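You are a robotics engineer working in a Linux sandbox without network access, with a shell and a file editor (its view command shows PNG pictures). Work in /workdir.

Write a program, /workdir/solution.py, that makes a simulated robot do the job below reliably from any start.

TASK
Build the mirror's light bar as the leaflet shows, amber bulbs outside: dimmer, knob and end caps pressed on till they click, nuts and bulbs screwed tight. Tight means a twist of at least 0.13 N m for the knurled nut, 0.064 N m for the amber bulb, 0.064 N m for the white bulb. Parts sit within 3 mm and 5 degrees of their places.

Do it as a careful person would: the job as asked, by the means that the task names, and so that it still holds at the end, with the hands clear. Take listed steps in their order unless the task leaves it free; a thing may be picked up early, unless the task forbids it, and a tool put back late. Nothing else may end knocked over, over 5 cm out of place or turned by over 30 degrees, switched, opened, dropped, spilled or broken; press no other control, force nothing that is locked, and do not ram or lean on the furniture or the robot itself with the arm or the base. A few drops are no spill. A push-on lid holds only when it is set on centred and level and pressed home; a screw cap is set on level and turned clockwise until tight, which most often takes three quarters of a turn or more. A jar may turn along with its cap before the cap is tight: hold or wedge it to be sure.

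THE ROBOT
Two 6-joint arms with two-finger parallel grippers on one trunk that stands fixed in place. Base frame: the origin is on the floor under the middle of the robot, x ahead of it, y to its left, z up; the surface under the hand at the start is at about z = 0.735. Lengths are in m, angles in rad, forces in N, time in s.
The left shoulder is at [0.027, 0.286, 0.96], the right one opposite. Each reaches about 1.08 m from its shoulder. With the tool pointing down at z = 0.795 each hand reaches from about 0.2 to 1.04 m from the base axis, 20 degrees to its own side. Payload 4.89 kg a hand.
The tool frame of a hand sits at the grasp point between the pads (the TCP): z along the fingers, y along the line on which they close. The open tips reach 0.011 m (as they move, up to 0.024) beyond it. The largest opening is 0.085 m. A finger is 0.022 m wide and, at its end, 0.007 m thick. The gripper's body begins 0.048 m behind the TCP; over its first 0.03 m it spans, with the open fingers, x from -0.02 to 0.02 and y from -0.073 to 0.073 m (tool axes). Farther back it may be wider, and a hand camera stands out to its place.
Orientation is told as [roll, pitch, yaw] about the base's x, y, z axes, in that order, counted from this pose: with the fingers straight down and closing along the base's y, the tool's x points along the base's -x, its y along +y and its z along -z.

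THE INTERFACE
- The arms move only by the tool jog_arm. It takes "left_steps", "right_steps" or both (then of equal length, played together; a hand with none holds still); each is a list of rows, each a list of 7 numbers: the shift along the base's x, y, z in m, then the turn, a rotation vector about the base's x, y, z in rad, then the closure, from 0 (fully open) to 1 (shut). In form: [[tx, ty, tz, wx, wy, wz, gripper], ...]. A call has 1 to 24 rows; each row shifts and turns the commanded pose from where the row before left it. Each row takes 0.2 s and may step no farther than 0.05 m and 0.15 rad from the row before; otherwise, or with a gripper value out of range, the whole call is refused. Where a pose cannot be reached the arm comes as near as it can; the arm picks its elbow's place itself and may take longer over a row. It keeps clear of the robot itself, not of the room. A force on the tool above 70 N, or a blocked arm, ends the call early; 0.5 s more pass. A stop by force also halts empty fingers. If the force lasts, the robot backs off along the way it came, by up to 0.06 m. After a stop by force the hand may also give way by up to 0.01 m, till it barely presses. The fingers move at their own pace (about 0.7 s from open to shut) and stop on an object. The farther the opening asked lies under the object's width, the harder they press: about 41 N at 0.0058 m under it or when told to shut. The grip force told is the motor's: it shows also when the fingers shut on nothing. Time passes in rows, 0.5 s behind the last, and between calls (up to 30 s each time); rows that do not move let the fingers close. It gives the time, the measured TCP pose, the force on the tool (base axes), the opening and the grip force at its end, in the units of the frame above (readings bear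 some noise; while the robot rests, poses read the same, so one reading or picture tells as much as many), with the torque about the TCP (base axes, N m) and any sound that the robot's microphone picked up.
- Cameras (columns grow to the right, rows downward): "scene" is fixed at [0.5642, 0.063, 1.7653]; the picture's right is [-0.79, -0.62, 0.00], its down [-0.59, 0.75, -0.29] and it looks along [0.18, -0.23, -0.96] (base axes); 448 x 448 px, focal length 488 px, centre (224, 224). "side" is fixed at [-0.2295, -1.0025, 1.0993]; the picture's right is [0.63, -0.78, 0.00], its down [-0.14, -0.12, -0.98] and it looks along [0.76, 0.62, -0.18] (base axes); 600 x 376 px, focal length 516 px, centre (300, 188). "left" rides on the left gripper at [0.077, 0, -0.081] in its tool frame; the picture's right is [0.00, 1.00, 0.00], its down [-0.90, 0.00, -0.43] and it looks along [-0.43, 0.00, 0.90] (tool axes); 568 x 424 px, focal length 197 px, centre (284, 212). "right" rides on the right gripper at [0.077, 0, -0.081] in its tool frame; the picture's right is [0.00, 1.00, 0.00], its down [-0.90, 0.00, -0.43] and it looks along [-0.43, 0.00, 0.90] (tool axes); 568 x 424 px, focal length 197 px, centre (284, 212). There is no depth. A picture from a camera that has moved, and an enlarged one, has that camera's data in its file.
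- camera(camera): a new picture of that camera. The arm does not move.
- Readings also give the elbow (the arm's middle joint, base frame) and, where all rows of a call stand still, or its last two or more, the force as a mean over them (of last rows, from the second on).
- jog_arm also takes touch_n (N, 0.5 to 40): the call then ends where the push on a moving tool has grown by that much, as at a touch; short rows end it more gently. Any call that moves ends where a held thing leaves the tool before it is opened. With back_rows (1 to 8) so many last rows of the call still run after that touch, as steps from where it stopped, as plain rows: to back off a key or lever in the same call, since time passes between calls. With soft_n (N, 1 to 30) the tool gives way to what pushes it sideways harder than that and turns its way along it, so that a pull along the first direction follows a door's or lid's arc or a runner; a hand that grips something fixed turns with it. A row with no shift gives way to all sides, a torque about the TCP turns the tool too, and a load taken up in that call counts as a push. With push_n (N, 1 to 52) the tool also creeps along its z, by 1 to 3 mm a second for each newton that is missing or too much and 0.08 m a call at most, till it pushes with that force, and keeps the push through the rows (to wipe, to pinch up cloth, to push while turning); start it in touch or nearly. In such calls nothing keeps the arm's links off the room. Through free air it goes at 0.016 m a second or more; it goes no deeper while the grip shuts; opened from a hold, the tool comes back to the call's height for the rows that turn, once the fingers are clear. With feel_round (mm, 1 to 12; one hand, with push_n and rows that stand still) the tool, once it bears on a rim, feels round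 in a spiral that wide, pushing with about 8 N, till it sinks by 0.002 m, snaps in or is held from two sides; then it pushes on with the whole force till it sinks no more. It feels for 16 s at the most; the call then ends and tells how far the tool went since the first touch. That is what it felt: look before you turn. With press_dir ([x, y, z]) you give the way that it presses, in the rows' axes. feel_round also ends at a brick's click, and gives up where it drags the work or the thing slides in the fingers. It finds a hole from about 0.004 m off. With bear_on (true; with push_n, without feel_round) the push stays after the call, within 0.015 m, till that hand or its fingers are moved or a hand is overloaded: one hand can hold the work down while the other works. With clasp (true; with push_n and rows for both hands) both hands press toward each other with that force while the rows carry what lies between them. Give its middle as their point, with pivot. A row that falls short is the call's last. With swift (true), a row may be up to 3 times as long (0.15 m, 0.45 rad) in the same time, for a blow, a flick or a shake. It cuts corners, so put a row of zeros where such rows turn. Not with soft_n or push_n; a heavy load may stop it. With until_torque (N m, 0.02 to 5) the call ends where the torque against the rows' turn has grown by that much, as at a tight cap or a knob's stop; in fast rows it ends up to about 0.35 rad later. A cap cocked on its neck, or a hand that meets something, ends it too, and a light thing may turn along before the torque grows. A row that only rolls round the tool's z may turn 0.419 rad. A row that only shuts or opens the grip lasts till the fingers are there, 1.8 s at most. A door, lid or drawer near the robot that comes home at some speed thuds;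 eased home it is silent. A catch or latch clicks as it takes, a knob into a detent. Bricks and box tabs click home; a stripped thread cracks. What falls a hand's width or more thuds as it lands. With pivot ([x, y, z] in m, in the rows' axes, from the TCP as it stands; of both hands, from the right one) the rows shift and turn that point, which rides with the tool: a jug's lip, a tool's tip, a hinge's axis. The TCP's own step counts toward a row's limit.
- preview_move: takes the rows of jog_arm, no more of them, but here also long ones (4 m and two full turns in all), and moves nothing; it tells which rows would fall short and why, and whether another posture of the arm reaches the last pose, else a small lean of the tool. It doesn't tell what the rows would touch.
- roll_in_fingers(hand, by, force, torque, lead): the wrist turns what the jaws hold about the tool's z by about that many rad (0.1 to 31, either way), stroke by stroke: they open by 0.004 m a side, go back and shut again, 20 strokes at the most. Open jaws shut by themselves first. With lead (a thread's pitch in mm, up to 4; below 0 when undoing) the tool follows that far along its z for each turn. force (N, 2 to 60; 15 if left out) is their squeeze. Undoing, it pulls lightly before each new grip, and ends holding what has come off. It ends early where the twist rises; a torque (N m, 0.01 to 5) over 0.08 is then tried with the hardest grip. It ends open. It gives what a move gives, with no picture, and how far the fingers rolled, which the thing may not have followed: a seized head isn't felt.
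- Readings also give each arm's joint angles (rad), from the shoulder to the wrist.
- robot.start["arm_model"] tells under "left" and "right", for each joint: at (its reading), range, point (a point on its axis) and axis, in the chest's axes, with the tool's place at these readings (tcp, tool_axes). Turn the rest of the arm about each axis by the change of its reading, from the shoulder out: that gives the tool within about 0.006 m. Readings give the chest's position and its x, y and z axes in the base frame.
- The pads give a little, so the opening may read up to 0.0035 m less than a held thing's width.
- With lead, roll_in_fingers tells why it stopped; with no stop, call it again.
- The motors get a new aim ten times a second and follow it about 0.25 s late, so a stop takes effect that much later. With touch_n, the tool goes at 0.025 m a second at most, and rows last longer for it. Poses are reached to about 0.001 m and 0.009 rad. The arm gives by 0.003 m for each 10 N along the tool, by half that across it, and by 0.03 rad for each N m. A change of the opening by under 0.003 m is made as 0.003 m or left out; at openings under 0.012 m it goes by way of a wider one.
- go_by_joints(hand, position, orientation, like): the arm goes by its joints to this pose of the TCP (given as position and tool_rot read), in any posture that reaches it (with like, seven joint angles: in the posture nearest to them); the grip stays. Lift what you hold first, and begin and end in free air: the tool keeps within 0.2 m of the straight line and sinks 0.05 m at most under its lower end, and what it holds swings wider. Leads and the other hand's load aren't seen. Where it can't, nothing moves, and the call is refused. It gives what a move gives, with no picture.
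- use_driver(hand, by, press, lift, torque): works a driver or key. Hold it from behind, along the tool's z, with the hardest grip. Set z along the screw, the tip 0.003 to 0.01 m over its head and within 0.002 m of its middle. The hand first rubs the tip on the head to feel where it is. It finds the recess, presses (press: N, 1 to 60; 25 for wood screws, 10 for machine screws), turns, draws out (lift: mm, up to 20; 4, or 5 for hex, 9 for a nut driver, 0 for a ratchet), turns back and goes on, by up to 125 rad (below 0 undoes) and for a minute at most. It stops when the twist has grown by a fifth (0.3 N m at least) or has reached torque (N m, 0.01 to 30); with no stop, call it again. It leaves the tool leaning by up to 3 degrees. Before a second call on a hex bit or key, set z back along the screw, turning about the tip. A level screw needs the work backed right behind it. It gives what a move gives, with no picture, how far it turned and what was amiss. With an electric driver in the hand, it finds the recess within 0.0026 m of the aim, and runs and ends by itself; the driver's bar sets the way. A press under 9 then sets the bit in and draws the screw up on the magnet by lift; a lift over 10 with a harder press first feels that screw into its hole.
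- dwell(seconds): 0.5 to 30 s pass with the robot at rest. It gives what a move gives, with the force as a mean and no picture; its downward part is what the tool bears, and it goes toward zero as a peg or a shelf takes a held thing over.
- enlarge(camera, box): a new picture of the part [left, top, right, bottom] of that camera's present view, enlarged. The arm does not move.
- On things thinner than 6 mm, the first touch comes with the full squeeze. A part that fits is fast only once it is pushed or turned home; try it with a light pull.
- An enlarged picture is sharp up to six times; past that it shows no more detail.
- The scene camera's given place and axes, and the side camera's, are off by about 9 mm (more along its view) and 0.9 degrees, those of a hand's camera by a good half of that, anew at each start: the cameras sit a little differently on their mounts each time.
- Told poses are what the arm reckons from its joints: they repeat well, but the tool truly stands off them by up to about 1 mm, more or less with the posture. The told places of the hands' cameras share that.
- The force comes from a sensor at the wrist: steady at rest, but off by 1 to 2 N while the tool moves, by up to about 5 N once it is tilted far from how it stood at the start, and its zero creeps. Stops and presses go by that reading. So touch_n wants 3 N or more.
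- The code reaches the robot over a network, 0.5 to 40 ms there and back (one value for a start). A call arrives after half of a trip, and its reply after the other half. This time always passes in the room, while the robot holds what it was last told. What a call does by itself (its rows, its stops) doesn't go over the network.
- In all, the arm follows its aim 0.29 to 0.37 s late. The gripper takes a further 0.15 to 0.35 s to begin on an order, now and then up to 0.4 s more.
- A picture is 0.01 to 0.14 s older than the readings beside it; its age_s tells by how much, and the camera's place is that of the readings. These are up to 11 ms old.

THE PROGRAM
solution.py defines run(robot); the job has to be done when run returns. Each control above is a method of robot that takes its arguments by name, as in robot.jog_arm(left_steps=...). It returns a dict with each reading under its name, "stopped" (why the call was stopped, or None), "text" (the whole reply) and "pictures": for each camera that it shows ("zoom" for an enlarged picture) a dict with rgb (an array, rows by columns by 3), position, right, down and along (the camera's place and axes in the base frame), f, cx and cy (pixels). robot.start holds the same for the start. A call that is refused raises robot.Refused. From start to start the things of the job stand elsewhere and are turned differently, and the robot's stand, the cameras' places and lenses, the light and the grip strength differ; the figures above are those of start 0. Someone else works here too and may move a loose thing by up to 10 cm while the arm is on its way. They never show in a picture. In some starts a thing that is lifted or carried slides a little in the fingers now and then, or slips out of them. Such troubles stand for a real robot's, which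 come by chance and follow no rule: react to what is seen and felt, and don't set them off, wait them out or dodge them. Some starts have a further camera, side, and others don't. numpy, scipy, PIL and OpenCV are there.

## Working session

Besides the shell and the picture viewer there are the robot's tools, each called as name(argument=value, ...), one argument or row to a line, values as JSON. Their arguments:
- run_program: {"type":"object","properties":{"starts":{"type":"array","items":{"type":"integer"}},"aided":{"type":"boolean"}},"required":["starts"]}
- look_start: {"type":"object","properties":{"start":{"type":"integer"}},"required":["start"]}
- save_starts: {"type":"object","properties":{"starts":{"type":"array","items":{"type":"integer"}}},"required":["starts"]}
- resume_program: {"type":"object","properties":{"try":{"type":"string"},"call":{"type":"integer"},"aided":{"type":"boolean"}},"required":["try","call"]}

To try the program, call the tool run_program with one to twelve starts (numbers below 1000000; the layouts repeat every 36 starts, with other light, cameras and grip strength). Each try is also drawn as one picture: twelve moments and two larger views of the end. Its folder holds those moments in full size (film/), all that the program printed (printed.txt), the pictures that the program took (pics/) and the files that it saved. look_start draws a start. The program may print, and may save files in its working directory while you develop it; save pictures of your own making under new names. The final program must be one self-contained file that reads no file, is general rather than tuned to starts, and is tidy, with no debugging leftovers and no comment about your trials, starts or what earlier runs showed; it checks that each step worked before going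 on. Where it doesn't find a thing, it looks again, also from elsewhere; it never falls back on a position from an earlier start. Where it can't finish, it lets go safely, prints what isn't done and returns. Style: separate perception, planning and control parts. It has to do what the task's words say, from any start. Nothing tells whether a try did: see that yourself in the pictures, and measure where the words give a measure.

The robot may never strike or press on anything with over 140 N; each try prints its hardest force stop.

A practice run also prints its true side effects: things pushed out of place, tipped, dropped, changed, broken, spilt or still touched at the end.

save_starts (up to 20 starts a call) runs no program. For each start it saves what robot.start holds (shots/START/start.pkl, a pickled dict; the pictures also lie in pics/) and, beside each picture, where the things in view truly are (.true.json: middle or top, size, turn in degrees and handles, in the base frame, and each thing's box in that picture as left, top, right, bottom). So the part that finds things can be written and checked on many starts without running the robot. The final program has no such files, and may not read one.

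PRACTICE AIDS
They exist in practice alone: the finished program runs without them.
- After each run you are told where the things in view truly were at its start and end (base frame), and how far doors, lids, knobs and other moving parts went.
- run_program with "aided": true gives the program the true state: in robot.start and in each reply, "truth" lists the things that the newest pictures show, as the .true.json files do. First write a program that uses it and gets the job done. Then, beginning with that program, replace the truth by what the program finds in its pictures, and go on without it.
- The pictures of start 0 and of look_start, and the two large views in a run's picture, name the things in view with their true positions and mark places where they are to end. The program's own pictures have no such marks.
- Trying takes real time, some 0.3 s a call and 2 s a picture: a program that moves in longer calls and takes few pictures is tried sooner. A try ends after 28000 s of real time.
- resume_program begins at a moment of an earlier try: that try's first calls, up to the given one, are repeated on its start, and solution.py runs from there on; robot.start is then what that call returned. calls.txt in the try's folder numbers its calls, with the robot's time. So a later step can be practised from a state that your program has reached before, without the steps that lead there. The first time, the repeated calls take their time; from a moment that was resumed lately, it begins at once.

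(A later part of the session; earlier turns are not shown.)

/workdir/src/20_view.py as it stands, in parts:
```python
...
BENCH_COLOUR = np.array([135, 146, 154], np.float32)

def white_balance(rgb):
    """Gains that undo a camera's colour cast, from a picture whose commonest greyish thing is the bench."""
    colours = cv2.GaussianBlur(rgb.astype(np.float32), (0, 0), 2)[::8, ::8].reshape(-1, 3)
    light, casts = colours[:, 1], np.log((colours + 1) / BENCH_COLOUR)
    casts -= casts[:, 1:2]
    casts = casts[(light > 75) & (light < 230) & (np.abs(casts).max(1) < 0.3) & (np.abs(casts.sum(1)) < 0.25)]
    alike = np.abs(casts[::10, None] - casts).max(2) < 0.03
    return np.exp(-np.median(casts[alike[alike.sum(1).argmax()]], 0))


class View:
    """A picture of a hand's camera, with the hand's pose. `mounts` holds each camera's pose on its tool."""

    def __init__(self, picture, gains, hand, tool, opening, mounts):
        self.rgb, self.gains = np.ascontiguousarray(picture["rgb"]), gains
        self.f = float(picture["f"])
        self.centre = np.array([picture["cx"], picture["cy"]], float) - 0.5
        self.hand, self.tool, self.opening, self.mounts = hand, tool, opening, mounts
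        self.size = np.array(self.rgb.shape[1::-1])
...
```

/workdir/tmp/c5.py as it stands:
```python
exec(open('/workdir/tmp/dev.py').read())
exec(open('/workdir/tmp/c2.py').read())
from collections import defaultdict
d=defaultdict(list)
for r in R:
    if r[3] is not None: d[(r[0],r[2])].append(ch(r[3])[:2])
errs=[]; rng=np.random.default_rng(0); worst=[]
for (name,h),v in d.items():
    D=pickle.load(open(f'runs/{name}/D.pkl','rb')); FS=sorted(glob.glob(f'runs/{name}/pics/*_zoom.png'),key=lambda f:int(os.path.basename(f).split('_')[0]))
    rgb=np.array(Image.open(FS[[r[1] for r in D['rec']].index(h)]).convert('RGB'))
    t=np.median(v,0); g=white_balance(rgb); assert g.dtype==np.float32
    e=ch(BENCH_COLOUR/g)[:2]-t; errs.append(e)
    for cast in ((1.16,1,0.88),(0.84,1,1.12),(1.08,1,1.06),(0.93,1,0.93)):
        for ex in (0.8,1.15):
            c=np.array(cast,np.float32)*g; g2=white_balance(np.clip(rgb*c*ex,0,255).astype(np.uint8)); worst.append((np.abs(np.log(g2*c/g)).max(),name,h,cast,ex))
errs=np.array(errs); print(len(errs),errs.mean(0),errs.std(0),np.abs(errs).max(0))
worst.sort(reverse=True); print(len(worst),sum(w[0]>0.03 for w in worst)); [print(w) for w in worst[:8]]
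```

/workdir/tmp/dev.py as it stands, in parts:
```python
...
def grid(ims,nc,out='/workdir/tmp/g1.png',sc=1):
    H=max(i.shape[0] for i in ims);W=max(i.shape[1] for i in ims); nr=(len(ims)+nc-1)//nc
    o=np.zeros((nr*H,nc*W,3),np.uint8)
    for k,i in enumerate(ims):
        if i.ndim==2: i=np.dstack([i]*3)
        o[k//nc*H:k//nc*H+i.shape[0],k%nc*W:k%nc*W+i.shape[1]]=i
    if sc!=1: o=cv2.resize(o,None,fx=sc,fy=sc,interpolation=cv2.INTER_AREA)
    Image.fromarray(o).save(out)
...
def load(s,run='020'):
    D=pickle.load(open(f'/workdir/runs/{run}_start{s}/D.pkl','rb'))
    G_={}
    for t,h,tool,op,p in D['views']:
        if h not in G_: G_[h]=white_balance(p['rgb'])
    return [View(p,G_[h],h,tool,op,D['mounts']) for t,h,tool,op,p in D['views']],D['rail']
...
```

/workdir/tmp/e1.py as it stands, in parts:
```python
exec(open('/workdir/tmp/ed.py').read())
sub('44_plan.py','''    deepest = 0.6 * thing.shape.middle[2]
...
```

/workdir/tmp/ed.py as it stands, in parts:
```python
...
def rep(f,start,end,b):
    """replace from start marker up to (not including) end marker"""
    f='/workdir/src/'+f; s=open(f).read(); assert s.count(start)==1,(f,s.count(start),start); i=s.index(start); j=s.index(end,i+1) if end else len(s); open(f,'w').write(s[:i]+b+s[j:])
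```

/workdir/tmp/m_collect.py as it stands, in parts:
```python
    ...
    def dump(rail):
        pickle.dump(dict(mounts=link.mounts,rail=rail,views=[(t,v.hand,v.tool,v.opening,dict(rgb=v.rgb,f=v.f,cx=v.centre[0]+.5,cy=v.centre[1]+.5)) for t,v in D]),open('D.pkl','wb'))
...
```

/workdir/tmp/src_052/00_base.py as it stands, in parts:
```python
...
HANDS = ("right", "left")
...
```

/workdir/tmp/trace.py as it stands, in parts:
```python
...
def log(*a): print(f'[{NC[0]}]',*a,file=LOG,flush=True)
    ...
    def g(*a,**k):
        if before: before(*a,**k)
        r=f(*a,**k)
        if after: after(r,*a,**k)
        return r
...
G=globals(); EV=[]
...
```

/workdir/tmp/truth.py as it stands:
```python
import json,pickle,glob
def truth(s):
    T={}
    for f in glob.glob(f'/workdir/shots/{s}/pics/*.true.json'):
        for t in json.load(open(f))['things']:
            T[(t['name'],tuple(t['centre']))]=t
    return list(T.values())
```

save_starts(
  starts=[240,241,242,243,244,245,246,247,248,249,250,251,252,253,254,255,256,257,258,259],
)

```text
shots/240: start.pkl, pics/000_scene.true.json, pics/000_right.true.json, pics/000_left.true.json, pics/000_side.true.json
shots/241: start.pkl, pics/000_scene.true.json, pics/000_right.true.json, pics/000_left.true.json, pics/000_side.true.json
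shots/242: start.pkl, pics/000_scene.true.json, pics/000_right.true.json, pics/000_left.true.json, pics/000_side.true.json
shots/243: start.pkl, pics/000_scene.true.json, pics/000_right.true.json, pics/000_left.true.json, pics/000_side.true.json
shots/244: start.pkl, pics/000_scene.true.json, pics/000_right.true.json, pics/000_left.true.json, pics/000_side.true.json
shots/245: start.pkl, pics/000_scene.true.json, pics/000_right.true.json, pics/000_left.true.json, pics/000_side.true.json
shots/246: start.pkl, pics/000_scene.true.json, pics/000_right.true.json, pics/000_left.true.json, pics/000_side.true.json
shots/247: start.pkl, pics/000_scene.true.json, pics/000_right.true.json, pics/000_left.true.json, pics/000_side.true.json
shots/248: start.pkl, pics/000_scene.true.json, pics/000_right.true.json, pics/000_left.true.json, pics/000_side.true.json
shots/249: start.pkl, pics/000_scene.true.json, pics/000_right.true.json, pics/000_left.true.json, pics/000_side.true.json
shots/250: start.pkl, pics/000_scene.true.json, pics/000_right.true.json, pics/000_left.true.json, pics/000_side.true.json
shots/251: start.pkl, pics/000_scene.true.json, pics/000_right.true.json, pics/000_left.true.json, pics/000_side.true.json
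shots/252: start.pkl, pics/000_scene.true.json, pics/000_right.true.json, pics/000_left.true.json, pics/000_side.true.json
shots/253: start.pkl, pics/000_scene.true.json, pics/000_right.true.json, pics/000_left.true.json, pics/000_side.true.json
shots/254: start.pkl, pics/000_scene.true.json, pics/000_right.true.json, pics/000_left.true.json, pics/000_side.true.json
shots/255: start.pkl, pics/000_scene.true.json, pics/000_right.true.json, pics/000_left.true.json, pics/000_side.true.json
shots/256: start.pkl, pics/000_scene.true.json, pics/000_right.true.json, pics/000_left.true.json, pics/000_side.true.json
shots/257: start.pkl, pics/000_scene.true.json, pics/000_right.true.json, pics/000_left.true.json, pics/000_side.true.json
shots/258: start.pkl, pics/000_scene.true.json, pics/000_right.true.json, pics/000_left.true.json, pics/000_side.true.json
shots/259: start.pkl, pics/000_scene.true.json, pics/000_right.true.json, pics/000_left.true.json, pics/000_side.true.json
```

save_starts(
  starts=[260,261,262,263,264,265,266,267,268,269,270,271,272,273,274,275,276,277,278,279],
)

```text
shots/260: start.pkl, pics/000_scene.true.json, pics/000_right.true.json, pics/000_left.true.json, pics/000_side.true.json
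shots/261: start.pkl, pics/000_scene.true.json, pics/000_right.true.json, pics/000_left.true.json, pics/000_side.true.json
shots/262: start.pkl, pics/000_scene.true.json, pics/000_right.true.json, pics/000_left.true.json, pics/000_side.true.json
shots/263: start.pkl, pics/000_scene.true.json, pics/000_right.true.json, pics/000_left.true.json, pics/000_side.true.json
shots/264: start.pkl, pics/000_scene.true.json, pics/000_right.true.json, pics/000_left.true.json, pics/000_side.true.json
shots/265: start.pkl, pics/000_scene.true.json, pics/000_right.true.json, pics/000_left.true.json, pics/000_side.true.json
shots/266: start.pkl, pics/000_scene.true.json, pics/000_right.true.json, pics/000_left.true.json, pics/000_side.true.json
shots/267: start.pkl, pics/000_scene.true.json, pics/000_right.true.json, pics/000_left.true.json, pics/000_side.true.json
shots/268: start.pkl, pics/000_scene.true.json, pics/000_right.true.json, pics/000_left.true.json, pics/000_side.true.json
shots/269: start.pkl, pics/000_scene.true.json, pics/000_right.true.json, pics/000_left.true.json, pics/000_side.true.json
shots/270: start.pkl, pics/000_scene.true.json, pics/000_right.true.json, pics/000_left.true.json, pics/000_side.true.json
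shots/271: start.pkl, pics/000_scene.true.json, pics/000_right.true.json, pics/000_left.true.json, pics/000_side.true.json
shots/272: start.pkl, pics/000_scene.true.json, pics/000_right.true.json, pics/000_left.true.json, pics/000_side.true.json
shots/273: start.pkl, pics/000_scene.true.json, pics/000_right.true.json, pics/000_left.true.json, pics/000_side.true.json
shots/274: start.pkl, pics/000_scene.true.json, pics/000_right.true.json, pics/000_left.true.json, pics/000_side.true.json
shots/275: start.pkl, pics/000_scene.true.json, pics/000_right.true.json, pics/000_left.true.json, pics/000_side.true.json
shots/276: start.pkl, pics/000_scene.true.json, pics/000_right.true.json, pics/000_left.true.json, pics/000_side.true.json
shots/277: start.pkl, pics/000_scene.true.json, pics/000_right.true.json, pics/000_left.true.json, pics/000_side.true.json
shots/278: start.pkl, pics/000_scene.true.json, pics/000_right.true.json, pics/000_left.true.json, pics/000_side.true.json
shots/279: start.pkl, pics/000_scene.true.json, pics/000_right.true.json, pics/000_left.true.json, pics/000_side.true.json
```

save_starts(
  starts=[280,281,282,283,284,285,286,287,288,289,290,291,292,293,294,295,296,297,298,299],
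)

```text
shots/280: start.pkl, pics/000_scene.true.json, pics/000_right.true.json, pics/000_left.true.json, pics/000_side.true.json
shots/281: start.pkl, pics/000_scene.true.json, pics/000_right.true.json, pics/000_left.true.json, pics/000_side.true.json
shots/282: start.pkl, pics/000_scene.true.json, pics/000_right.true.json, pics/000_left.true.json, pics/000_side.true.json
shots/283: start.pkl, pics/000_scene.true.json, pics/000_right.true.json, pics/000_left.true.json, pics/000_side.true.json
shots/284: start.pkl, pics/000_scene.true.json, pics/000_right.true.json, pics/000_left.true.json, pics/000_side.true.json
shots/285: start.pkl, pics/000_scene.true.json, pics/000_right.true.json, pics/000_left.true.json, pics/000_side.true.json
shots/286: start.pkl, pics/000_scene.true.json, pics/000_right.true.json, pics/000_left.true.json, pics/000_side.true.json
shots/287: start.pkl, pics/000_scene.true.json, pics/000_right.true.json, pics/000_left.true.json, pics/000_side.true.json
shots/288: start.pkl, pics/000_scene.true.json, pics/000_right.true.json, pics/000_left.true.json, pics/000_side.true.json
shots/289: start.pkl, pics/000_scene.true.json, pics/000_right.true.json, pics/000_left.true.json, pics/000_side.true.json
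shots/290: start.pkl, pics/000_scene.true.json, pics/000_right.true.json, pics/000_left.true.json, pics/000_side.true.json
shots/291: start.pkl, pics/000_scene.true.json, pics/000_right.true.json, pics/000_left.true.json, pics/000_side.true.json
shots/292: start.pkl, pics/000_scene.true.json, pics/000_right.true.json, pics/000_left.true.json, pics/000_side.true.json
shots/293: start.pkl, pics/000_scene.true.json, pics/000_right.true.json, pics/000_left.true.json, pics/000_side.true.json
shots/294: start.pkl, pics/000_scene.true.json, pics/000_right.true.json, pics/000_left.true.json, pics/000_side.true.json
shots/295: start.pkl, pics/000_scene.true.json, pics/000_right.true.json, pics/000_left.true.json, pics/000_side.true.json
shots/296: start.pkl, pics/000_scene.true.json, pics/000_right.true.json, pics/000_left.true.json, pics/000_side.true.json
shots/297: start.pkl, pics/000_scene.true.json, pics/000_right.true.json, pics/000_left.true.json, pics/000_side.true.json
shots/298: start.pkl, pics/000_scene.true.json, pics/000_right.true.json, pics/000_left.true.json, pics/000_side.true.json
shots/299: start.pkl, pics/000_scene.true.json, pics/000_right.true.json, pics/000_left.true.json, pics/000_side.true.json
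```

```bash
cd /workdir && cat > tmp/s1.py <<'E'
exec(open('/workdir/tmp/dev.py').read())
def stats(f):
    rgb=np.array(Image.open(f).convert('RGB')); g=white_balance(rgb[20:330,80:490]); x=rgb.astype(np.float32)
    sm=cv2.GaussianBlur(x*g,(0,0),2); L=np.log((sm+1)/BENCH_COLOUR); m=(np.abs(L-L[...,1:2]).max(2)<0.025)&(sm[...,1]>70)&(sm[...,1]<230)
    m=cv2.erode(m.astype(np.uint8),np.ones((5,5)))>0; G=x[...,1]
    noise=1.48*np.median(np.abs((G-cv2.blur(G,(3,3)))[m]))
    e=np.hypot(cv2.Sobel(G,-1,1,0),cv2.Sobel(G,-1,0,1)); G2=cv2.GaussianBlur(G,(0,0),1.5); e2=np.hypot(cv2.Sobel(G2,-1,1,0),cv2.Sobel(G2,-1,0,1))
    amber=(sm[...,0]>1.6*sm[...,2]); 
    return [np.median(G[m]),np.log(g[2]/g[0]),noise,np.percentile(e,99)/np.percentile(e2,99),(x.min(2)>=250).mean(),np.percentile(G,3),np.percentile(np.abs(L-L[...,1:2]).max(2)[sm[...,1]>70],97)]
N=['light','cast','noise','sharp','clip','black','sat']
def table(items):
    return {k:np.array(stats(f)) for k,f in items}
new=table([((s,h),f'shots/{s}/pics/000_{h}.png') for s in range(200,300) for h in HANDS])
tried={}
for d in sorted(glob.glob('runs/0[3-5]*_start*')):
    s=int(d.split('start')[1])
    for h in HANDS:
        if os.path.exists(f'{d}/pics/000_{h}.png') and os.path.exists(f'{d}/pics/000_scene.png'): tried[(s,h)]=f'{d}/pics/000_{h}.png'
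old=table(tried.items()); print(len(old),len(new))
for k,n in enumerate(N):
    o=np.array([v[k] for v in old.values()]); srt=sorted(new,key=lambda q:new[q][k])
    print(n,'tried',np.nanpercentile(o,[0,5,50,95,100]).round(3),'| lo',[(q[0],q[1][0],round(float(new[q][k]),2)) for q in srt[:3]],'hi',[(q[0],q[1][0],round(float(new[q][k]),2)) for q in srt[-3:]])
pickle.dump(new,open('tmp/camstats.pkl','wb'))
E
python3 tmp/s1.py 2>&1 | tr -d "'"
```

```text
168 200
light tried [ 93.   136.35 164.   197.65 213.  ] | lo [(261, l, 97.0), (268, l, 98.0), (212, l, 128.0)] hi [(226, l, 203.0), (260, l, 204.0), (277, l, 205.0)]
cast tried [-0.231 -0.049  0.05   0.171  0.288] | lo [(238, r, -0.12), (213, r, -0.1), (292, l, -0.09)] hi [(231, r, 0.25), (268, l, 0.25), (212, l, 0.25)]
noise tried [0.658 0.822 1.48  2.138 2.796] | lo [(206, l, 0.66), (249, l, 0.66), (262, l, 0.66)] hi [(211, r, 2.47), (295, r, 2.47), (261, l, 2.63)]
sharp tried [1.515 1.613 1.954 2.358 2.584] | lo [(257, r, 1.49), (241, r, 1.53), (268, l, 1.53)] hi [(232, l, 2.49), (217, l, 2.51), (294, l, 2.54)]
clip tried [0.    0.    0.    0.027 0.067] | lo [(200, l, 0.0), (202, r, 0.0), (202, l, 0.0)] hi [(223, l, 0.06), (277, l, 0.06), (214, r, 0.06)]
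black tried [ 8.  9. 14. 22. 25.] | lo [(268, r, 6.0), (200, r, 7.0), (208, r, 7.0)] hi [(266, l, 23.0), (277, l, 25.0), (212, l, 26.0)]
sat tried [0.245 0.278 0.361 0.493 0.535] | lo [(231, r, 0.21), (212, l, 0.23), (268, l, 0.24)] hi [(249, r, 0.53), (204, r, 0.53), (242, r, 0.55)]
```

```bash
cd /workdir && cat > tmp/s2.py <<'E'
exec(open('/workdir/tmp/dev.py').read())
ims=[]
for s,h in ((261,'left'),(268,'left'),(212,'left'),(277,'left'),(231,'right'),(238,'right'),(214,'right'),(257,'right')):
    ims.append(np.array(Image.open(f'shots/{s}/pics/000_{h}.png').convert('RGB')))
grid(ims,4,sc=0.65)
E
python3 tmp/s2.py
```

```text
(no output)
```

View /workdir/tmp/g1.png

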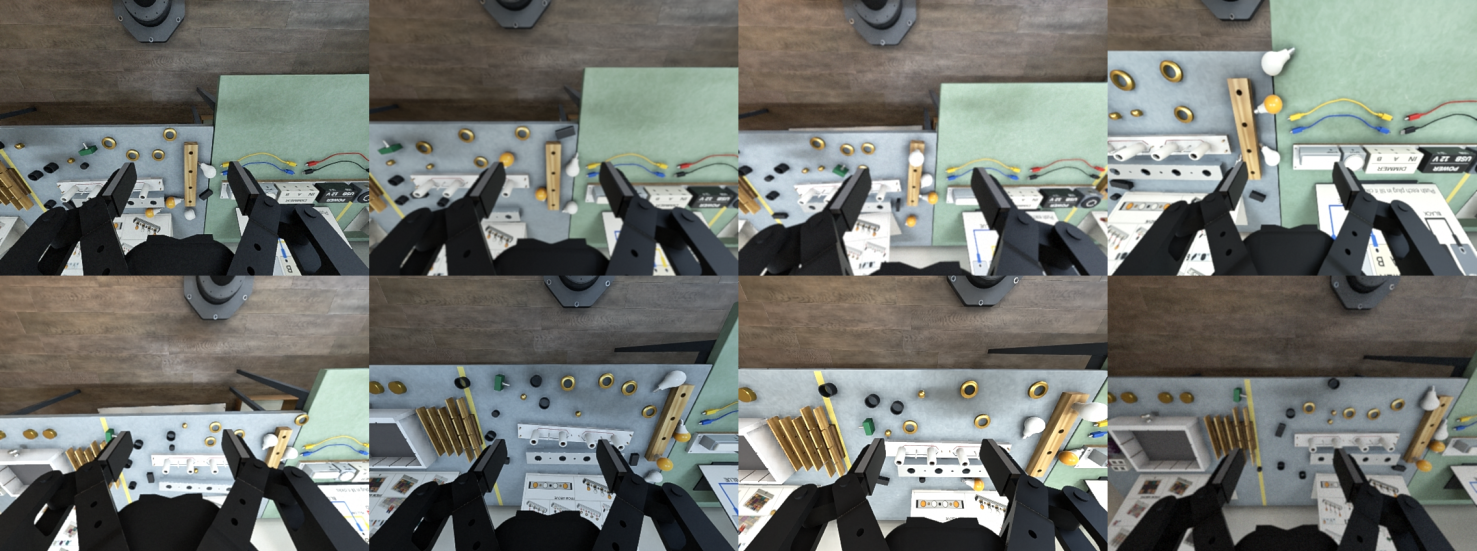

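```bash
cd /workdir && cat > tmp/s3.py <<'E'
exec(open('/workdir/tmp/dev.py').read())
def margin(rgb,g,top,k):
    colours=cv2.GaussianBlur(rgb.astype(np.float32),(0,0),2)[top::8,::8].reshape(-1,3)
    light,casts=colours[:,1],np.log((colours+1)/BENCH_COLOUR); casts-=casts[:,1:2]
    casts=casts[(light>75)&(light<230)&(np.abs(casts).max(1)<0.3)&(np.abs(casts.sum(1))<0.25)]
    c=casts[::10]; n=(np.abs(c[:,None]-casts).max(2)<0.03).sum(1)*np.exp(k*(c[:,2]-c[:,0])); off=np.abs(c+np.log(g)).max(1)
    return n[off<0.03].max(initial=0)/max(n[off>0.055].max(initial=0),1)
res={}; pics=[]
for d in sorted(glob.glob('runs/0[3-5]*_start*')):
    FS=sorted(glob.glob(f'{d}/pics/*_zoom.png'),key=lambda f:int(os.path.basename(f).split('_')[0]))
    if len(FS)<100 or not os.path.exists(f'{d}/pics/000_scene.png'): continue
    for f in (FS[0],FS[5]):
        p=json.load(open(f[:-4]+'.json'))
        if abs(p['position'][0]-0.573)>0.02: continue
        rgb=np.array(Image.open(f).convert('RGB')); g=white_balance(rgb); pics.append(f)
        for top,k in ((0,0),(100,0),(140,0),(0,3),(100,3),(100,5)):
            res.setdefault((top,k),[]).append(min(margin(np.clip(rgb*np.array(c)*g*ex,0,255),1/np.array(c),top,k) for c in ((1,1,1),(0.9,1,1.07)) for ex in (0.8,1,1.15)))
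for key,v in res.items(): print(key,len(v),np.percentile(v,[0,2,10,50]).round(2),pics[int(np.argmin(v))])
E
python3 tmp/s3.py
```

```text
(0, 0) 172 [1.03 1.13 1.59 2.29] runs/031_start31/pics/018_zoom.png
(100, 0) 172 [1.21 1.26 1.74 2.56] runs/044_start40/pics/018_zoom.png
(140, 0) 172 [0.99 1.02 1.67 2.2 ] runs/044_start40/pics/018_zoom.png
(0, 3) 172 [1.25 1.44 2.11 3.94] runs/031_start31/pics/018_zoom.png
(100, 3) 172 [1.59 1.79 2.15 3.51] runs/044_start40/pics/018_zoom.png
(100, 5) 172 [1.98 2.3  2.64 4.52] runs/044_start40/pics/018_zoom.png
```

```bash
cd /workdir && sed -i 's/for top,k in ((0,0),(100,0),(140,0),(0,3),(100,3),(100,5))/for top,k in ((0,8),(0,12),(100,8),(100,12))/' tmp/s3.py && python3 tmp/s3.py
```

```text
(0, 8) 172 [2.05 2.35 3.49 7.4 ] runs/031_start31/pics/018_zoom.png
(0, 12) 172 [ 1.09  1.9   3.39 11.83] runs/052_start75/pics/018_zoom.png
(100, 8) 172 [2.89 3.29 3.63 6.53] runs/031_start31/pics/018_zoom.png
(100, 12) 172 [ 0.59  1.11  2.35 10.18] runs/042_start71/pics/018_zoom.png
```

```bash
cd /workdir && cat > tmp/e.py <<'E'
exec(open('/workdir/tmp/ed.py').read())
rep('20_view.py','def white_balance(rgb):','class View:','''def white_balance(rgb):
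    """Gains that undo a camera's colour cast. Of the large greyish areas in its picture, the bench is the bluest."""
    colours = cv2.GaussianBlur(rgb.astype(np.float32), (0, 0), 2)[len(rgb) // 4::8, ::8].reshape(-1, 3)
    light, casts = colours[:, 1], np.log((colours + 1) / BENCH_COLOUR)
    casts -= casts[:, 1:2]
    casts = casts[(light > 75) & (light < 230) & (np.abs(casts).max(1) < 0.3) & (np.abs(casts.sum(1)) < 0.25)]
    alike, blueness = np.abs(casts[::10, None] - casts).max(2) < 0.03, casts[::10, 2] - casts[::10, 0]
    return np.exp(-np.median(casts[alike[np.argmax(alike.sum(1) * np.exp(7 * blueness))]], 0))


''')
E
python3 tmp/e.py && python3 tmp/c5.py | head -5 && sed -i 's/white_balance(rgb\[20:330,80:490\])/white_balance(rgb[:330,80:490])/' tmp/s1.py && python3 tmp/s1.py 2>&1 | tr -d "'" | head -4; ./build.sh; awk 'length>120' solution.py | wc -l; diff tmp/solution_final_052.py solution.py
```

```text
140 [0.0003 0.0005] [0.0016 0.0019] [0.0048 0.006 ]
1120 0
(np.float32(0.008417249), '031_start35', 'right', (0.84, 1, 1.12), 1.15)
(np.float32(0.004161421), '042_start71', 'left', (1.16, 1, 0.88), 1.15)
(np.float32(0.0039943447), '042_start63', 'left', (1.16, 1, 0.88), 0.8)
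168 200
light tried [127.   135.35 160.   186.65 213.  ] | lo [(249, l, 116.0), (291, l, 130.0), (290, l, 131.0)] hi [(252, l, 202.0), (260, l, 204.0), (231, r, 215.0)]
cast tried [-0.231 -0.073  0.021  0.12   0.201] | lo [(238, r, -0.12), (213, r, -0.1), (266, l, -0.09)] hi [(237, l, 0.14), (252, l, 0.15), (219, r, 0.16)]
noise tried [0.822 0.822 1.48  2.302 2.796] | lo [(249, l, 0.66), (268, l, 0.66), (206, l, 0.82)] hi [(290, l, 2.47), (295, r, 2.47), (203, l, 2.8)]
2428 solution.py
0
352a353,363
> BENCH_COLOUR = np.array([135, 146, 154], np.float32)
> 
> 
> def white_balance(rgb):
>     """Gains that undo a camera's colour cast. Of the large greyish areas in its picture, the bench is the bluest."""
>     colours = cv2.GaussianBlur(rgb.astype(np.float32), (0, 0), 2)[len(rgb) // 4::8, ::8].reshape(-1, 3)
>     light, casts = colours[:, 1], np.log((colours + 1) / BENCH_COLOUR)
>     casts -= casts[:, 1:2]
>     casts = casts[(light > 75) & (light < 230) & (np.abs(casts).max(1) < 0.3) & (np.abs(casts.sum(1)) < 0.25)]
>     alike, blueness = np.abs(casts[::10, None] - casts).max(2) < 0.03, casts[::10, 2] - casts[::10, 0]
>     return np.exp(-np.median(casts[alike[np.argmax(alike.sum(1) * np.exp(7 * blueness))]], 0))
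358,359c369,370
<     def __init__(self, picture, hand, tool, opening, mounts):
<         self.rgb = np.ascontiguousarray(picture["rgb"])
---
>     def __init__(self, picture, gains, hand, tool, opening, mounts):
>         self.rgb, self.gains = np.ascontiguousarray(picture["rgb"]), gains
370c381
<         return cv2.GaussianBlur(self.rgb.astype(np.float32), (0, 0), 0.8)
---
>         return cv2.GaussianBlur(self.rgb * self.gains, (0, 0), 0.8)
389c400
<         bench = np.median(np.c_[r, g, b][greyish], 0) if greyish.any() else np.array([135, 146, 154], np.float32)
---
>         bench = np.median(np.c_[r, g, b][greyish], 0) if greyish.any() else BENCH_COLOUR
614c625
< WITHIN_REACH = np.linalg.norm(BENCH.xy, axis=-1) < 1.3
---
> WITHIN_REACH = np.linalg.norm(np.abs(BENCH.xy) - (0.06, 0.42), axis=-1) < 1.11  # of the nearer arm's first joint
1136a1148,1157
> def with_overhangs(heights, at_back):
>     """A map of heights in which the tall things at the back are leaflets that lean over, their tops out of view."""
>     tall, across = ((heights > 0.11) & at_back).astype(np.uint8), np.ones((1, 31))
>     feet = (cv2.dilate(cv2.morphologyEx(tall, cv2.MORPH_OPEN, across), across) > 0) & (heights > 0)
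>     heights = heights.copy()
>     for back in range(1, 80):
>         heights[back:] = np.maximum(heights[back:], feet[:-back] * min(0.015 + 1.8 * back * BENCH.cell, 0.27))
>     return heights
> 
> 
1161c1182,1184
<     on_bench = np.arange(BENCH.shape[0])[:, None] >= grey_opening(front, size=121, mode="nearest") + 2
---
>     front = np.minimum(front, np.median(front) + 60)  # where no bench shows, something may well stand on it
>     rows = np.arange(BENCH.shape[0])[:, None]
>     on_bench, at_back = rows >= grey_opening(front, size=121, mode="nearest") + 2, rows > np.median(front) + 175
1169c1192
<     return heights, on_bench & ~morph(marked, cv2.MORPH_CLOSE, 25)
---
>     return with_overhangs(heights, at_back), on_bench & ~morph(marked, cv2.MORPH_CLOSE, 25)
1861c1884
<         self.move = self.held = None
---
>         self.move = self.held = self.gains = None
1986c2009,2011
<         return View(picture, self.name, self.tool, self.opening, self.link.mounts)
---
>         if self.gains is None:  # the first look is down at the middle of the bench
>             self.gains = white_balance(picture["rgb"])
>         return View(picture, self.gains, self.name, self.tool, self.opening, self.link.mounts)
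```

run_program(
  starts=[238,219,231,257,203,249],
)

```text
start 238: the program ran to its end; ended at 6793 s after 1407 calls; force stops 0; side effects: none; picture: runs/060_start238/film.png
truly, at the start (base frame, m): lamp rail middle [0.778, -0.077, 0.77], turned -94.0 degrees; steel cover middle [0.882, -0.074, 0.748], turned -91.0 degrees; brass rosette middle [0.69, 0.169, 0.74], turned 8.0 degrees; lamp sleeve middle [0.59, -0.433, 0.746], turned -146.0 degrees; brass rosette middle [0.609, 0.082, 0.74], turned 99.0 degrees; lamp sleeve middle [0.585, -0.207, 0.746], turned 99.0 degrees; brass rosette middle [0.587, 0.006, 0.74], turned -18.0 degrees; lamp sleeve middle [0.786, -0.389, 0.746], turned -112.0 degrees; brass rosette middle [0.593, -0.111, 0.74], turned 11.0 degrees; lamp sleeve middle [0.657, -0.185, 0.746], turned 15.0 degrees; dimmer module middle [0.592, -0.307, 0.75], turned 164.0 degrees; knurled nut middle [0.636, -0.252, 0.743], turned 30.0 degrees; end cap middle [0.902, 0.171, 0.743], turned -85.0 degrees; knurled nut middle [0.697, -0.071, 0.743], turned 138.0 degrees; end cap middle [0.908, -0.368, 0.743], turned -8.0 degrees; dimmer knob middle [0.696, -0.354, 0.743], turned 117.0 degrees
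truly, at the end (base frame, m): lamp rail middle [0.778, -0.075, 0.77], turned -95.0 degrees; steel cover middle [0.778, -0.074, 0.763], turned -95.0 degrees; brass rosette middle [0.782, -0.027, 0.781], turned 37.0 degrees; lamp sleeve middle [0.767, -0.217, 0.797], turned 165.0 degrees; brass rosette middle [0.789, 0.067, 0.781], turned 93.0 degrees; lamp sleeve middle [0.782, -0.028, 0.797], turned -160.0 degrees; brass rosette middle [0.774, -0.122, 0.781], turned -69.0 degrees; lamp sleeve middle [0.774, -0.122, 0.797], turned -49.0 degrees; brass rosette middle [0.767, -0.217, 0.781], turned 74.0 degrees; lamp sleeve middle [0.789, 0.067, 0.797], turned -111.0 degrees; dimmer module middle [0.778, -0.075, 0.77], turned 85.0 degrees; knurled nut middle [0.77, -0.169, 0.784], turned 123.0 degrees; end cap middle [0.793, 0.122, 0.764], turned 85.0 degrees; knurled nut middle [0.785, 0.02, 0.784], turned -11.0 degrees; end cap middle [0.762, -0.272, 0.764], turned -94.0 degrees; dimmer knob middle [0.778, -0.075, 0.787], turned 55.0 degrees
Setback: the rosette is not between the fingers.
Setback: the rosette is not where it was.
Setback: a thread does not come tight.
Setback: a thread does not come tight.
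Setback: a thread does not come tight.
Setback: a thread does not come tight.
Setback: a thread does not come tight.
Setback: a thread does not come tight.
Setback: a thread does not come tight.
Setback: a thread does not come tight.
Setback: a thread does not come tight.
Not done: the amber bulb at -142 mm, the white bulb at -48 mm, the white bulb at +48 mm.

start 219: the program ran to its end; ended at 1786 s after 558 calls; force stops 0; side effects: none; picture: runs/060_start219/film.png
truly, at the start (base frame, m): lamp rail middle [0.734, -0.289, 0.77], turned -89.0 degrees; steel cover middle [0.818, -0.294, 0.748], turned -91.0 degrees; brass rosette middle [0.55, -0.087, 0.74], turned -107.0 degrees; lamp sleeve middle [0.554, -0.522, 0.746], turned -117.0 degrees; brass rosette middle [0.639, -0.035, 0.74], turned 61.0 degrees; lamp sleeve middle [0.651, -0.535, 0.746], turned 72.0 degrees; brass rosette middle [0.529, -0.217, 0.74], turned 9.0 degrees; lamp sleeve middle [0.928, -0.601, 0.746], turned -39.0 degrees; brass rosette middle [0.6, -0.438, 0.74], turned -99.0 degrees; lamp sleeve middle [0.889, -0.297, 0.746], turned -114.0 degrees; dimmer module middle [0.652, -0.354, 0.75], turned 112.0 degrees; knurled nut middle [0.81, -0.538, 0.743], turned 46.0 degrees; end cap middle [0.816, -0.042, 0.749], turned -65.0 degrees; knurled nut middle [0.668, -0.176, 0.743], turned 163.0 degrees; end cap middle [0.727, -0.568, 0.743], turned 175.0 degrees; dimmer knob middle [0.58, -0.28, 0.743], turned -152.0 degrees
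truly, at the end (base frame, m): lamp rail middle [0.734, -0.293, 0.77], turned -89.0 degrees; steel cover middle [0.734, -0.294, 0.763], turned -89.0 degrees; brass rosette middle [0.733, -0.246, 0.781], turned 12.0 degrees; lamp sleeve middle [0.734, -0.245, 0.797], turned -106.0 degrees; brass rosette middle [0.731, -0.151, 0.781], turned -2.0 degrees; lamp sleeve middle [0.736, -0.34, 0.797], turned 82.0 degrees; brass rosette middle [0.735, -0.34, 0.781], turned -3.0 degrees; lamp sleeve middle [0.737, -0.435, 0.797], turned -97.0 degrees; brass rosette middle [0.737, -0.436, 0.781], turned -104.0 degrees; lamp sleeve middle [0.731, -0.15, 0.797], turned -163.0 degrees; dimmer module middle [0.735, -0.293, 0.77], turned -89.0 degrees; knurled nut middle [0.737, -0.388, 0.784], turned -68.0 degrees; end cap middle [0.73, -0.096, 0.764], turned 91.0 degrees; knurled nut middle [0.732, -0.198, 0.784], turned 104.0 degrees; end cap middle [0.739, -0.491, 0.764], turned -89.0 degrees; dimmer knob middle [0.735, -0.293, 0.787], turned -134.0 degrees
Setback: the dimmer is not where it was.
The light bar is built.

start 231: the program ran to its end; ended at 2367 s after 801 calls; force stops 0; side effects: none; picture: runs/060_start231/film.png
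truly, at the start (base frame, m): lamp rail middle [0.85, -0.168, 0.77], turned -91.0 degrees; steel cover middle [1.011, -0.171, 0.748], turned -95.0 degrees; brass rosette middle [0.665, 0.197, 0.74], turned 88.0 degrees; lamp sleeve middle [0.722, -0.288, 0.746], turned 29.0 degrees; brass rosette middle [0.726, -0.024, 0.74], turned -151.0 degrees; lamp sleeve middle [0.76, -0.419, 0.746], turned 99.0 degrees; brass rosette middle [0.691, -0.119, 0.74], turned -84.0 degrees; lamp sleeve middle [1.005, -0.488, 0.746], turned 116.0 degrees; brass rosette middle [0.758, -0.133, 0.74], turned 81.0 degrees; lamp sleeve middle [0.864, -0.482, 0.746], turned 141.0 degrees; dimmer module middle [0.713, -0.504, 0.75], turned 171.0 degrees; knurled nut middle [0.68, -0.234, 0.743], turned -17.0 degrees; end cap middle [0.907, 0.185, 0.743], turned 91.0 degrees; knurled nut middle [0.917, -0.187, 0.743], turned 0.0 degrees; end cap middle [0.955, -0.396, 0.743], turned -88.0 degrees; dimmer knob middle [0.782, -0.288, 0.743], turned -68.0 degrees
truly, at the end (base frame, m): lamp rail middle [0.848, -0.169, 0.77], turned -92.0 degrees; steel cover middle [0.847, -0.168, 0.763], turned -92.0 degrees; brass rosette middle [0.853, -0.026, 0.781], turned -46.0 degrees; lamp sleeve middle [0.853, -0.027, 0.797], turned 40.0 degrees; brass rosette middle [0.849, -0.121, 0.781], turned 176.0 degrees; lamp sleeve middle [0.85, -0.12, 0.797], turned 83.0 degrees; brass rosette middle [0.846, -0.215, 0.781], turned -166.0 degrees; lamp sleeve middle [0.844, -0.311, 0.797], turned 69.0 degrees; brass rosette middle [0.843, -0.31, 0.781], turned -177.0 degrees; lamp sleeve middle [0.846, -0.216, 0.797], turned -130.0 degrees; dimmer module middle [0.848, -0.169, 0.77], turned -92.0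 degrees; knurled nut middle [0.845, -0.263, 0.784], turned -129.0 degrees; end cap middle [0.855, 0.029, 0.764], turned 88.0 degrees; knurled nut middle [0.851, -0.074, 0.784], turned -85.0 degrees; end cap middle [0.842, -0.366, 0.764], turned 87.0 degrees; dimmer knob middle [0.848, -0.169, 0.787], turned -137.0 degrees
Setback: the place for the dimmer is taken.
Setback: the place for the dimmer is taken.
Setback: the nut is not where it was.
The light bar is built.

start 257: the program ran to its end; ended at 1971 s after 625 calls; force stops 0; side effects: none; picture: runs/060_start257/film.png
truly, at the start (base frame, m): lamp rail middle [0.83, -0.265, 0.77], turned -90.0 degrees; steel cover middle [0.922, -0.217, 0.748], turned 89.0 degrees; brass rosette middle [0.682, -0.102, 0.74], turned -73.0 degrees; lamp sleeve middle [1.033, -0.433, 0.746], turned 0.0 degrees; brass rosette middle [0.716, -0.272, 0.74], turned 112.0 degrees; lamp sleeve middle [0.713, -0.49, 0.746], turned -173.0 degrees; brass rosette middle [0.72, -0.179, 0.74], turned 151.0 degrees; lamp sleeve middle [0.605, -0.347, 0.746], turned -129.0 degrees; brass rosette middle [0.694, -0.423, 0.74], turned -21.0 degrees; lamp sleeve middle [0.974, -0.533, 0.746], turned -104.0 degrees; dimmer module middle [0.644, -0.656, 0.75], turned 168.0 degrees; knurled nut middle [0.75, -0.339, 0.743], turned 177.0 degrees; end cap middle [0.992, 0.01, 0.743], turned 166.0 degrees; knurled nut middle [0.713, -0.33, 0.743], turned -98.0 degrees; end cap middle [0.787, -0.529, 0.743], turned -112.0 degrees; dimmer knob middle [0.998, -0.632, 0.743], turned 154.0 degrees
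truly, at the end (base frame, m): lamp rail middle [0.833, -0.265, 0.77], turned -90.0 degrees; steel cover middle [0.834, -0.266, 0.763], turned 90.0 degrees; brass rosette middle [0.833, -0.123, 0.781], turned 155.0 degrees; lamp sleeve middle [0.833, -0.219, 0.797], turned 4.0 degrees; brass rosette middle [0.833, -0.313, 0.781], turned -9.0 degrees; lamp sleeve middle [0.833, -0.313, 0.797], turned 82.0 degrees; brass rosette middle [0.834, -0.218, 0.781], turned 149.0 degrees; lamp sleeve middle [0.833, -0.123, 0.797], turned 171.0 degrees; brass rosette middle [0.832, -0.408, 0.781], turned -34.0 degrees; lamp sleeve middle [0.833, -0.408, 0.797], turned 164.0 degrees; dimmer module middle [0.834, -0.265, 0.77], turned -90.0 degrees; knurled nut middle [0.833, -0.36, 0.784], turned 96.0 degrees; end cap middle [0.834, -0.068, 0.764], turned -89.0 degrees; knurled nut middle [0.834, -0.17, 0.784], turned -120.0 degrees; end cap middle [0.833, -0.463, 0.764], turned 89.0 degrees; dimmer knob middle [0.834, -0.265, 0.787], turned 91.0 degrees
Setback: the nut is not where it was.
The light bar is built.

start 203: the program ran to its end; ended at 1523 s after 574 calls; force stops 0; side effects: none; picture: runs/060_start203/film.png
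truly, at the start (base frame, m): lamp rail middle [0.74, -0.115, 0.77], turned -93.0 degrees; steel cover middle [0.83, -0.125, 0.748], turned 89.0 degrees; brass rosette middle [0.597, 0.115, 0.74], turned -70.0 degrees; lamp sleeve middle [0.607, -0.45, 0.746], turned 95.0 degrees; brass rosette middle [0.643, 0.037, 0.74], turned -86.0 degrees; lamp sleeve middle [0.714, -0.422, 0.746], turned 83.0 degrees; brass rosette middle [0.586, -0.048, 0.74], turned -64.0 degrees; lamp sleeve middle [0.903, -0.248, 0.746], turned -119.0 degrees; brass rosette middle [0.571, -0.141, 0.74], turned 156.0 degrees; lamp sleeve middle [0.646, -0.142, 0.746], turned -31.0 degrees; dimmer module middle [0.63, -0.387, 0.75], turned -108.0 degrees; knurled nut middle [0.643, -0.258, 0.743], turned -141.0 degrees; end cap middle [0.938, -0.158, 0.743], turned 27.0 degrees; knurled nut middle [0.574, -0.28, 0.743], turned 59.0 degrees; end cap middle [0.798, -0.412, 0.743], turned -150.0 degrees; dimmer knob middle [0.889, -0.379, 0.743], turned 160.0 degrees
truly, at the end (base frame, m): lamp rail middle [0.735, -0.117, 0.77], turned -92.0 degrees; steel cover middle [0.736, -0.117, 0.763], turned 88.0 degrees; brass rosette middle [0.597, 0.115, 0.74], turned -70.0 degrees; lamp sleeve middle [0.607, -0.45, 0.746], turned 95.0 degrees; brass rosette middle [0.643, 0.037, 0.74], turned -86.0 degrees; lamp sleeve middle [0.714, -0.422, 0.746], turned 83.0 degrees; brass rosette middle [0.586, -0.048, 0.74], turned -64.0 degrees; lamp sleeve middle [0.903, -0.248, 0.746], turned -119.0 degrees; brass rosette middle [0.571, -0.141, 0.74], turned 156.0 degrees; lamp sleeve middle [0.646, -0.142, 0.746], turned -31.0 degrees; dimmer module middle [0.736, -0.117, 0.77], turned 88.0 degrees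; knurled nut middle [0.732, -0.212, 0.784], turned -143.0 degrees; end cap middle [0.938, -0.158, 0.743], turned 27.0 degrees; knurled nut middle [0.725, -0.031, 0.784], turned -110.0 degrees; end cap middle [0.798, -0.412, 0.743], turned -150.0 degrees; dimmer knob middle [0.889, -0.379, 0.743], turned 160.0 degrees
Setback: the nut is not between the fingers.
Setback: a thread does not come tight.
Setback: the nut is not between the fingers.
Setback: the nut is not between the fingers.
Setback: no way is found to bring the nut at +95 mm.
Setback: the nut is not between the fingers.
Setback: no way is found to bring the nut at +95 mm.
Setback: the nut is not between the fingers.
Setback: the nut is not between the fingers.
Not done: the nut at +95 mm, the knob at +0 mm, the cap at -198 mm, the cap at +198 mm, the rosette at -142 mm, the rosette at -48 mm, the rosette at +48 mm, the rosette at +142 mm, the sleeve at -142 mm, the sleeve at -48 mm, the sleeve at +48 mm, the sleeve at +142 mm, the amber bulb at -142 mm, the white bulb at -48 mm, the white bulb at +48 mm, the amber bulb at +142 mm.

start 249: the program ran to its end; ended at 2036 s after 624 calls; force stops 0; side effects: none; picture: runs/060_start249/film.png
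truly, at the start (base frame, m): lamp rail middle [0.765, -0.012, 0.77], turned 86.0 degrees; steel cover middle [0.891, -0.062, 0.748], turned -80.0 degrees; brass rosette middle [0.611, 0.158, 0.74], turned -154.0 degrees; lamp sleeve middle [0.742, -0.268, 0.746], turned 34.0 degrees; brass rosette middle [0.673, 0.038, 0.74], turned 84.0 degrees; lamp sleeve middle [0.647, -0.241, 0.746], turned -107.0 degrees; brass rosette middle [0.583, 0.085, 0.74], turned -100.0 degrees; lamp sleeve middle [0.68, -0.104, 0.746], turned 127.0 degrees; brass rosette middle [0.566, -0.216, 0.74], turned 88.0 degrees; lamp sleeve middle [0.601, -0.139, 0.746], turned 136.0 degrees; dimmer module middle [0.578, 0.01, 0.75], turned -77.0 degrees; knurled nut middle [0.566, -0.448, 0.743], turned 61.0 degrees; end cap middle [0.996, 0.134, 0.743], turned -39.0 degrees; knurled nut middle [0.598, -0.296, 0.743], turned -22.0 degrees; end cap middle [0.925, -0.354, 0.743], turned 147.0 degrees; dimmer knob middle [0.865, -0.359, 0.743], turned 36.0 degrees
truly, at the end (base frame, m): lamp rail middle [0.766, -0.012, 0.77], turned 86.0 degrees; steel cover middle [0.766, -0.011, 0.763], turned -94.0 degrees; brass rosette middle [0.775, 0.131, 0.781], turned 155.0 degrees; lamp sleeve middle [0.757, -0.153, 0.797], turned 148.0 degrees; brass rosette middle [0.763, -0.059, 0.781], turned -51.0 degrees; lamp sleeve middle [0.762, -0.059, 0.797], turned 53.0 degrees; brass rosette middle [0.77, 0.036, 0.781], turned 22.0 degrees; lamp sleeve middle [0.776, 0.131, 0.797], turned 65.0 degrees; brass rosette middle [0.757, -0.153, 0.781], turned 140.0 degrees; lamp sleeve middle [0.769, 0.036, 0.797], turned -110.0 degrees; dimmer module middle [0.767, -0.012, 0.77], turned 86.0 degrees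; knurled nut middle [0.76, -0.107, 0.784], turned -101.0 degrees; end cap middle [0.779, 0.185, 0.764], turned 86.0 degrees; knurled nut middle [0.773, 0.083, 0.784], turned -105.0 degrees; end cap middle [0.753, -0.209, 0.764], turned -94.0 degrees; dimmer knob middle [0.767, -0.012, 0.787], turned 55.0 degrees
Setback: the nut is not where it was.
The light bar is built.
```

```bash
cd /workdir && ls src tmp runs | head -150 && cat dev.sh build.sh
```

```text
runs:
003_start0
004_start0
005_start0
006_start1
007_start0
008_start0
009_start1
009_start16
009_start4
009_start6
009_start8
009_start9
010_start0
011_start0
012_start0
013_start0
014_start0
015_start0
016_start0
017_start0
018_start0
019_start0
019_start13
019_start15
019_start16
019_start17
019_start2
019_start21
019_start32
019_start33
019_start5
019_start7
019_start9
020_start0
020_start10
020_start12
020_start15
020_start16
020_start21
020_start26
020_start32
020_start33
020_start34
020_start5
020_start9
021_start0
022_start1
022_start2
022_start3
022_start4
023_start1
024_start10
024_start11
024_start12
024_start13
024_start14
024_start15
024_start16
024_start5
024_start6
024_start7
024_start8
024_start9
025_start0
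025_start15
025_start16
025_start5
026_start10
026_start15
026_start21
026_start5
027_start17
027_start18
027_start19
027_start20
027_start22
027_start23
028_start24
028_start25
028_start26
028_start27
028_start28
028_start29
029_start25
030_start25
031_start1
031_start2
031_start27
031_start30
031_start31
031_start35
032_start2
033_start3
033_start4
033_start6
033_start7
033_start8
033_start9
034_start47
034_start48
034_start49
034_start50
034_start68
034_start69
035_start44
035_start51
035_start52
035_start64
035_start65
035_start70
036_start53
036_start54
036_start55
036_start56
036_start87
036_start88
037_start53
038_start53
039_start57
039_start58
039_start59
039_start60
039_start61
039_start62
040_start62
041_start62
042_start63
042_start66
042_start67
042_start71
042_start89
042_start92
043_start103
043_start125
043_start36
043_start37
043_start38
043_start39
044_start40
044_start41
044_start42
044_start43
044_start45
044_start46
045_start83
045_start84
045_start85
045_start86
045_start90
#!/bin/bash
# usage: dev.sh [try call] ; env STEPS=n limits the leaflet, MS=most setbacks
cd /workdir; cat src/*.py tmp/trace.py > solution.py
python3 - "$@" >> solution.py <<'PY'
import sys,pickle,zlib,os
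if len(sys.argv)>2:
    D=pickle.load(open(f'runs/{sys.argv[1]}/D.pkl','rb')); n=int(sys.argv[2]); st=dict(D['states'][n],n=n,mounts=D['mounts'])
    s=int(sys.argv[1].split('start')[1]); z=pickle.load(open(f'shots/{s%36}/start.pkl','rb')); st['start']={k:z[k] for k in('arm_model','chest position')}
    print(f'RESUME="{zlib.compress(pickle.dumps(st)).hex()}"')
else: print('RESUME=None')
if os.environ.get('STEPS'): print(f'del LEAFLET[{os.environ["STEPS"]}:]')
if os.environ.get('MS'): print(f'MOST_SETBACKS={os.environ["MS"]}')
PY
python3 -m py_compile solution.py && wc -l solution.py
#!/bin/bash
# usage: build.sh [main file]
cd /workdir; cat src/[0-8]*.py ${1:-src/90_main.py} > solution.py; python3 -m py_compile solution.py && wc -l solution.py
```

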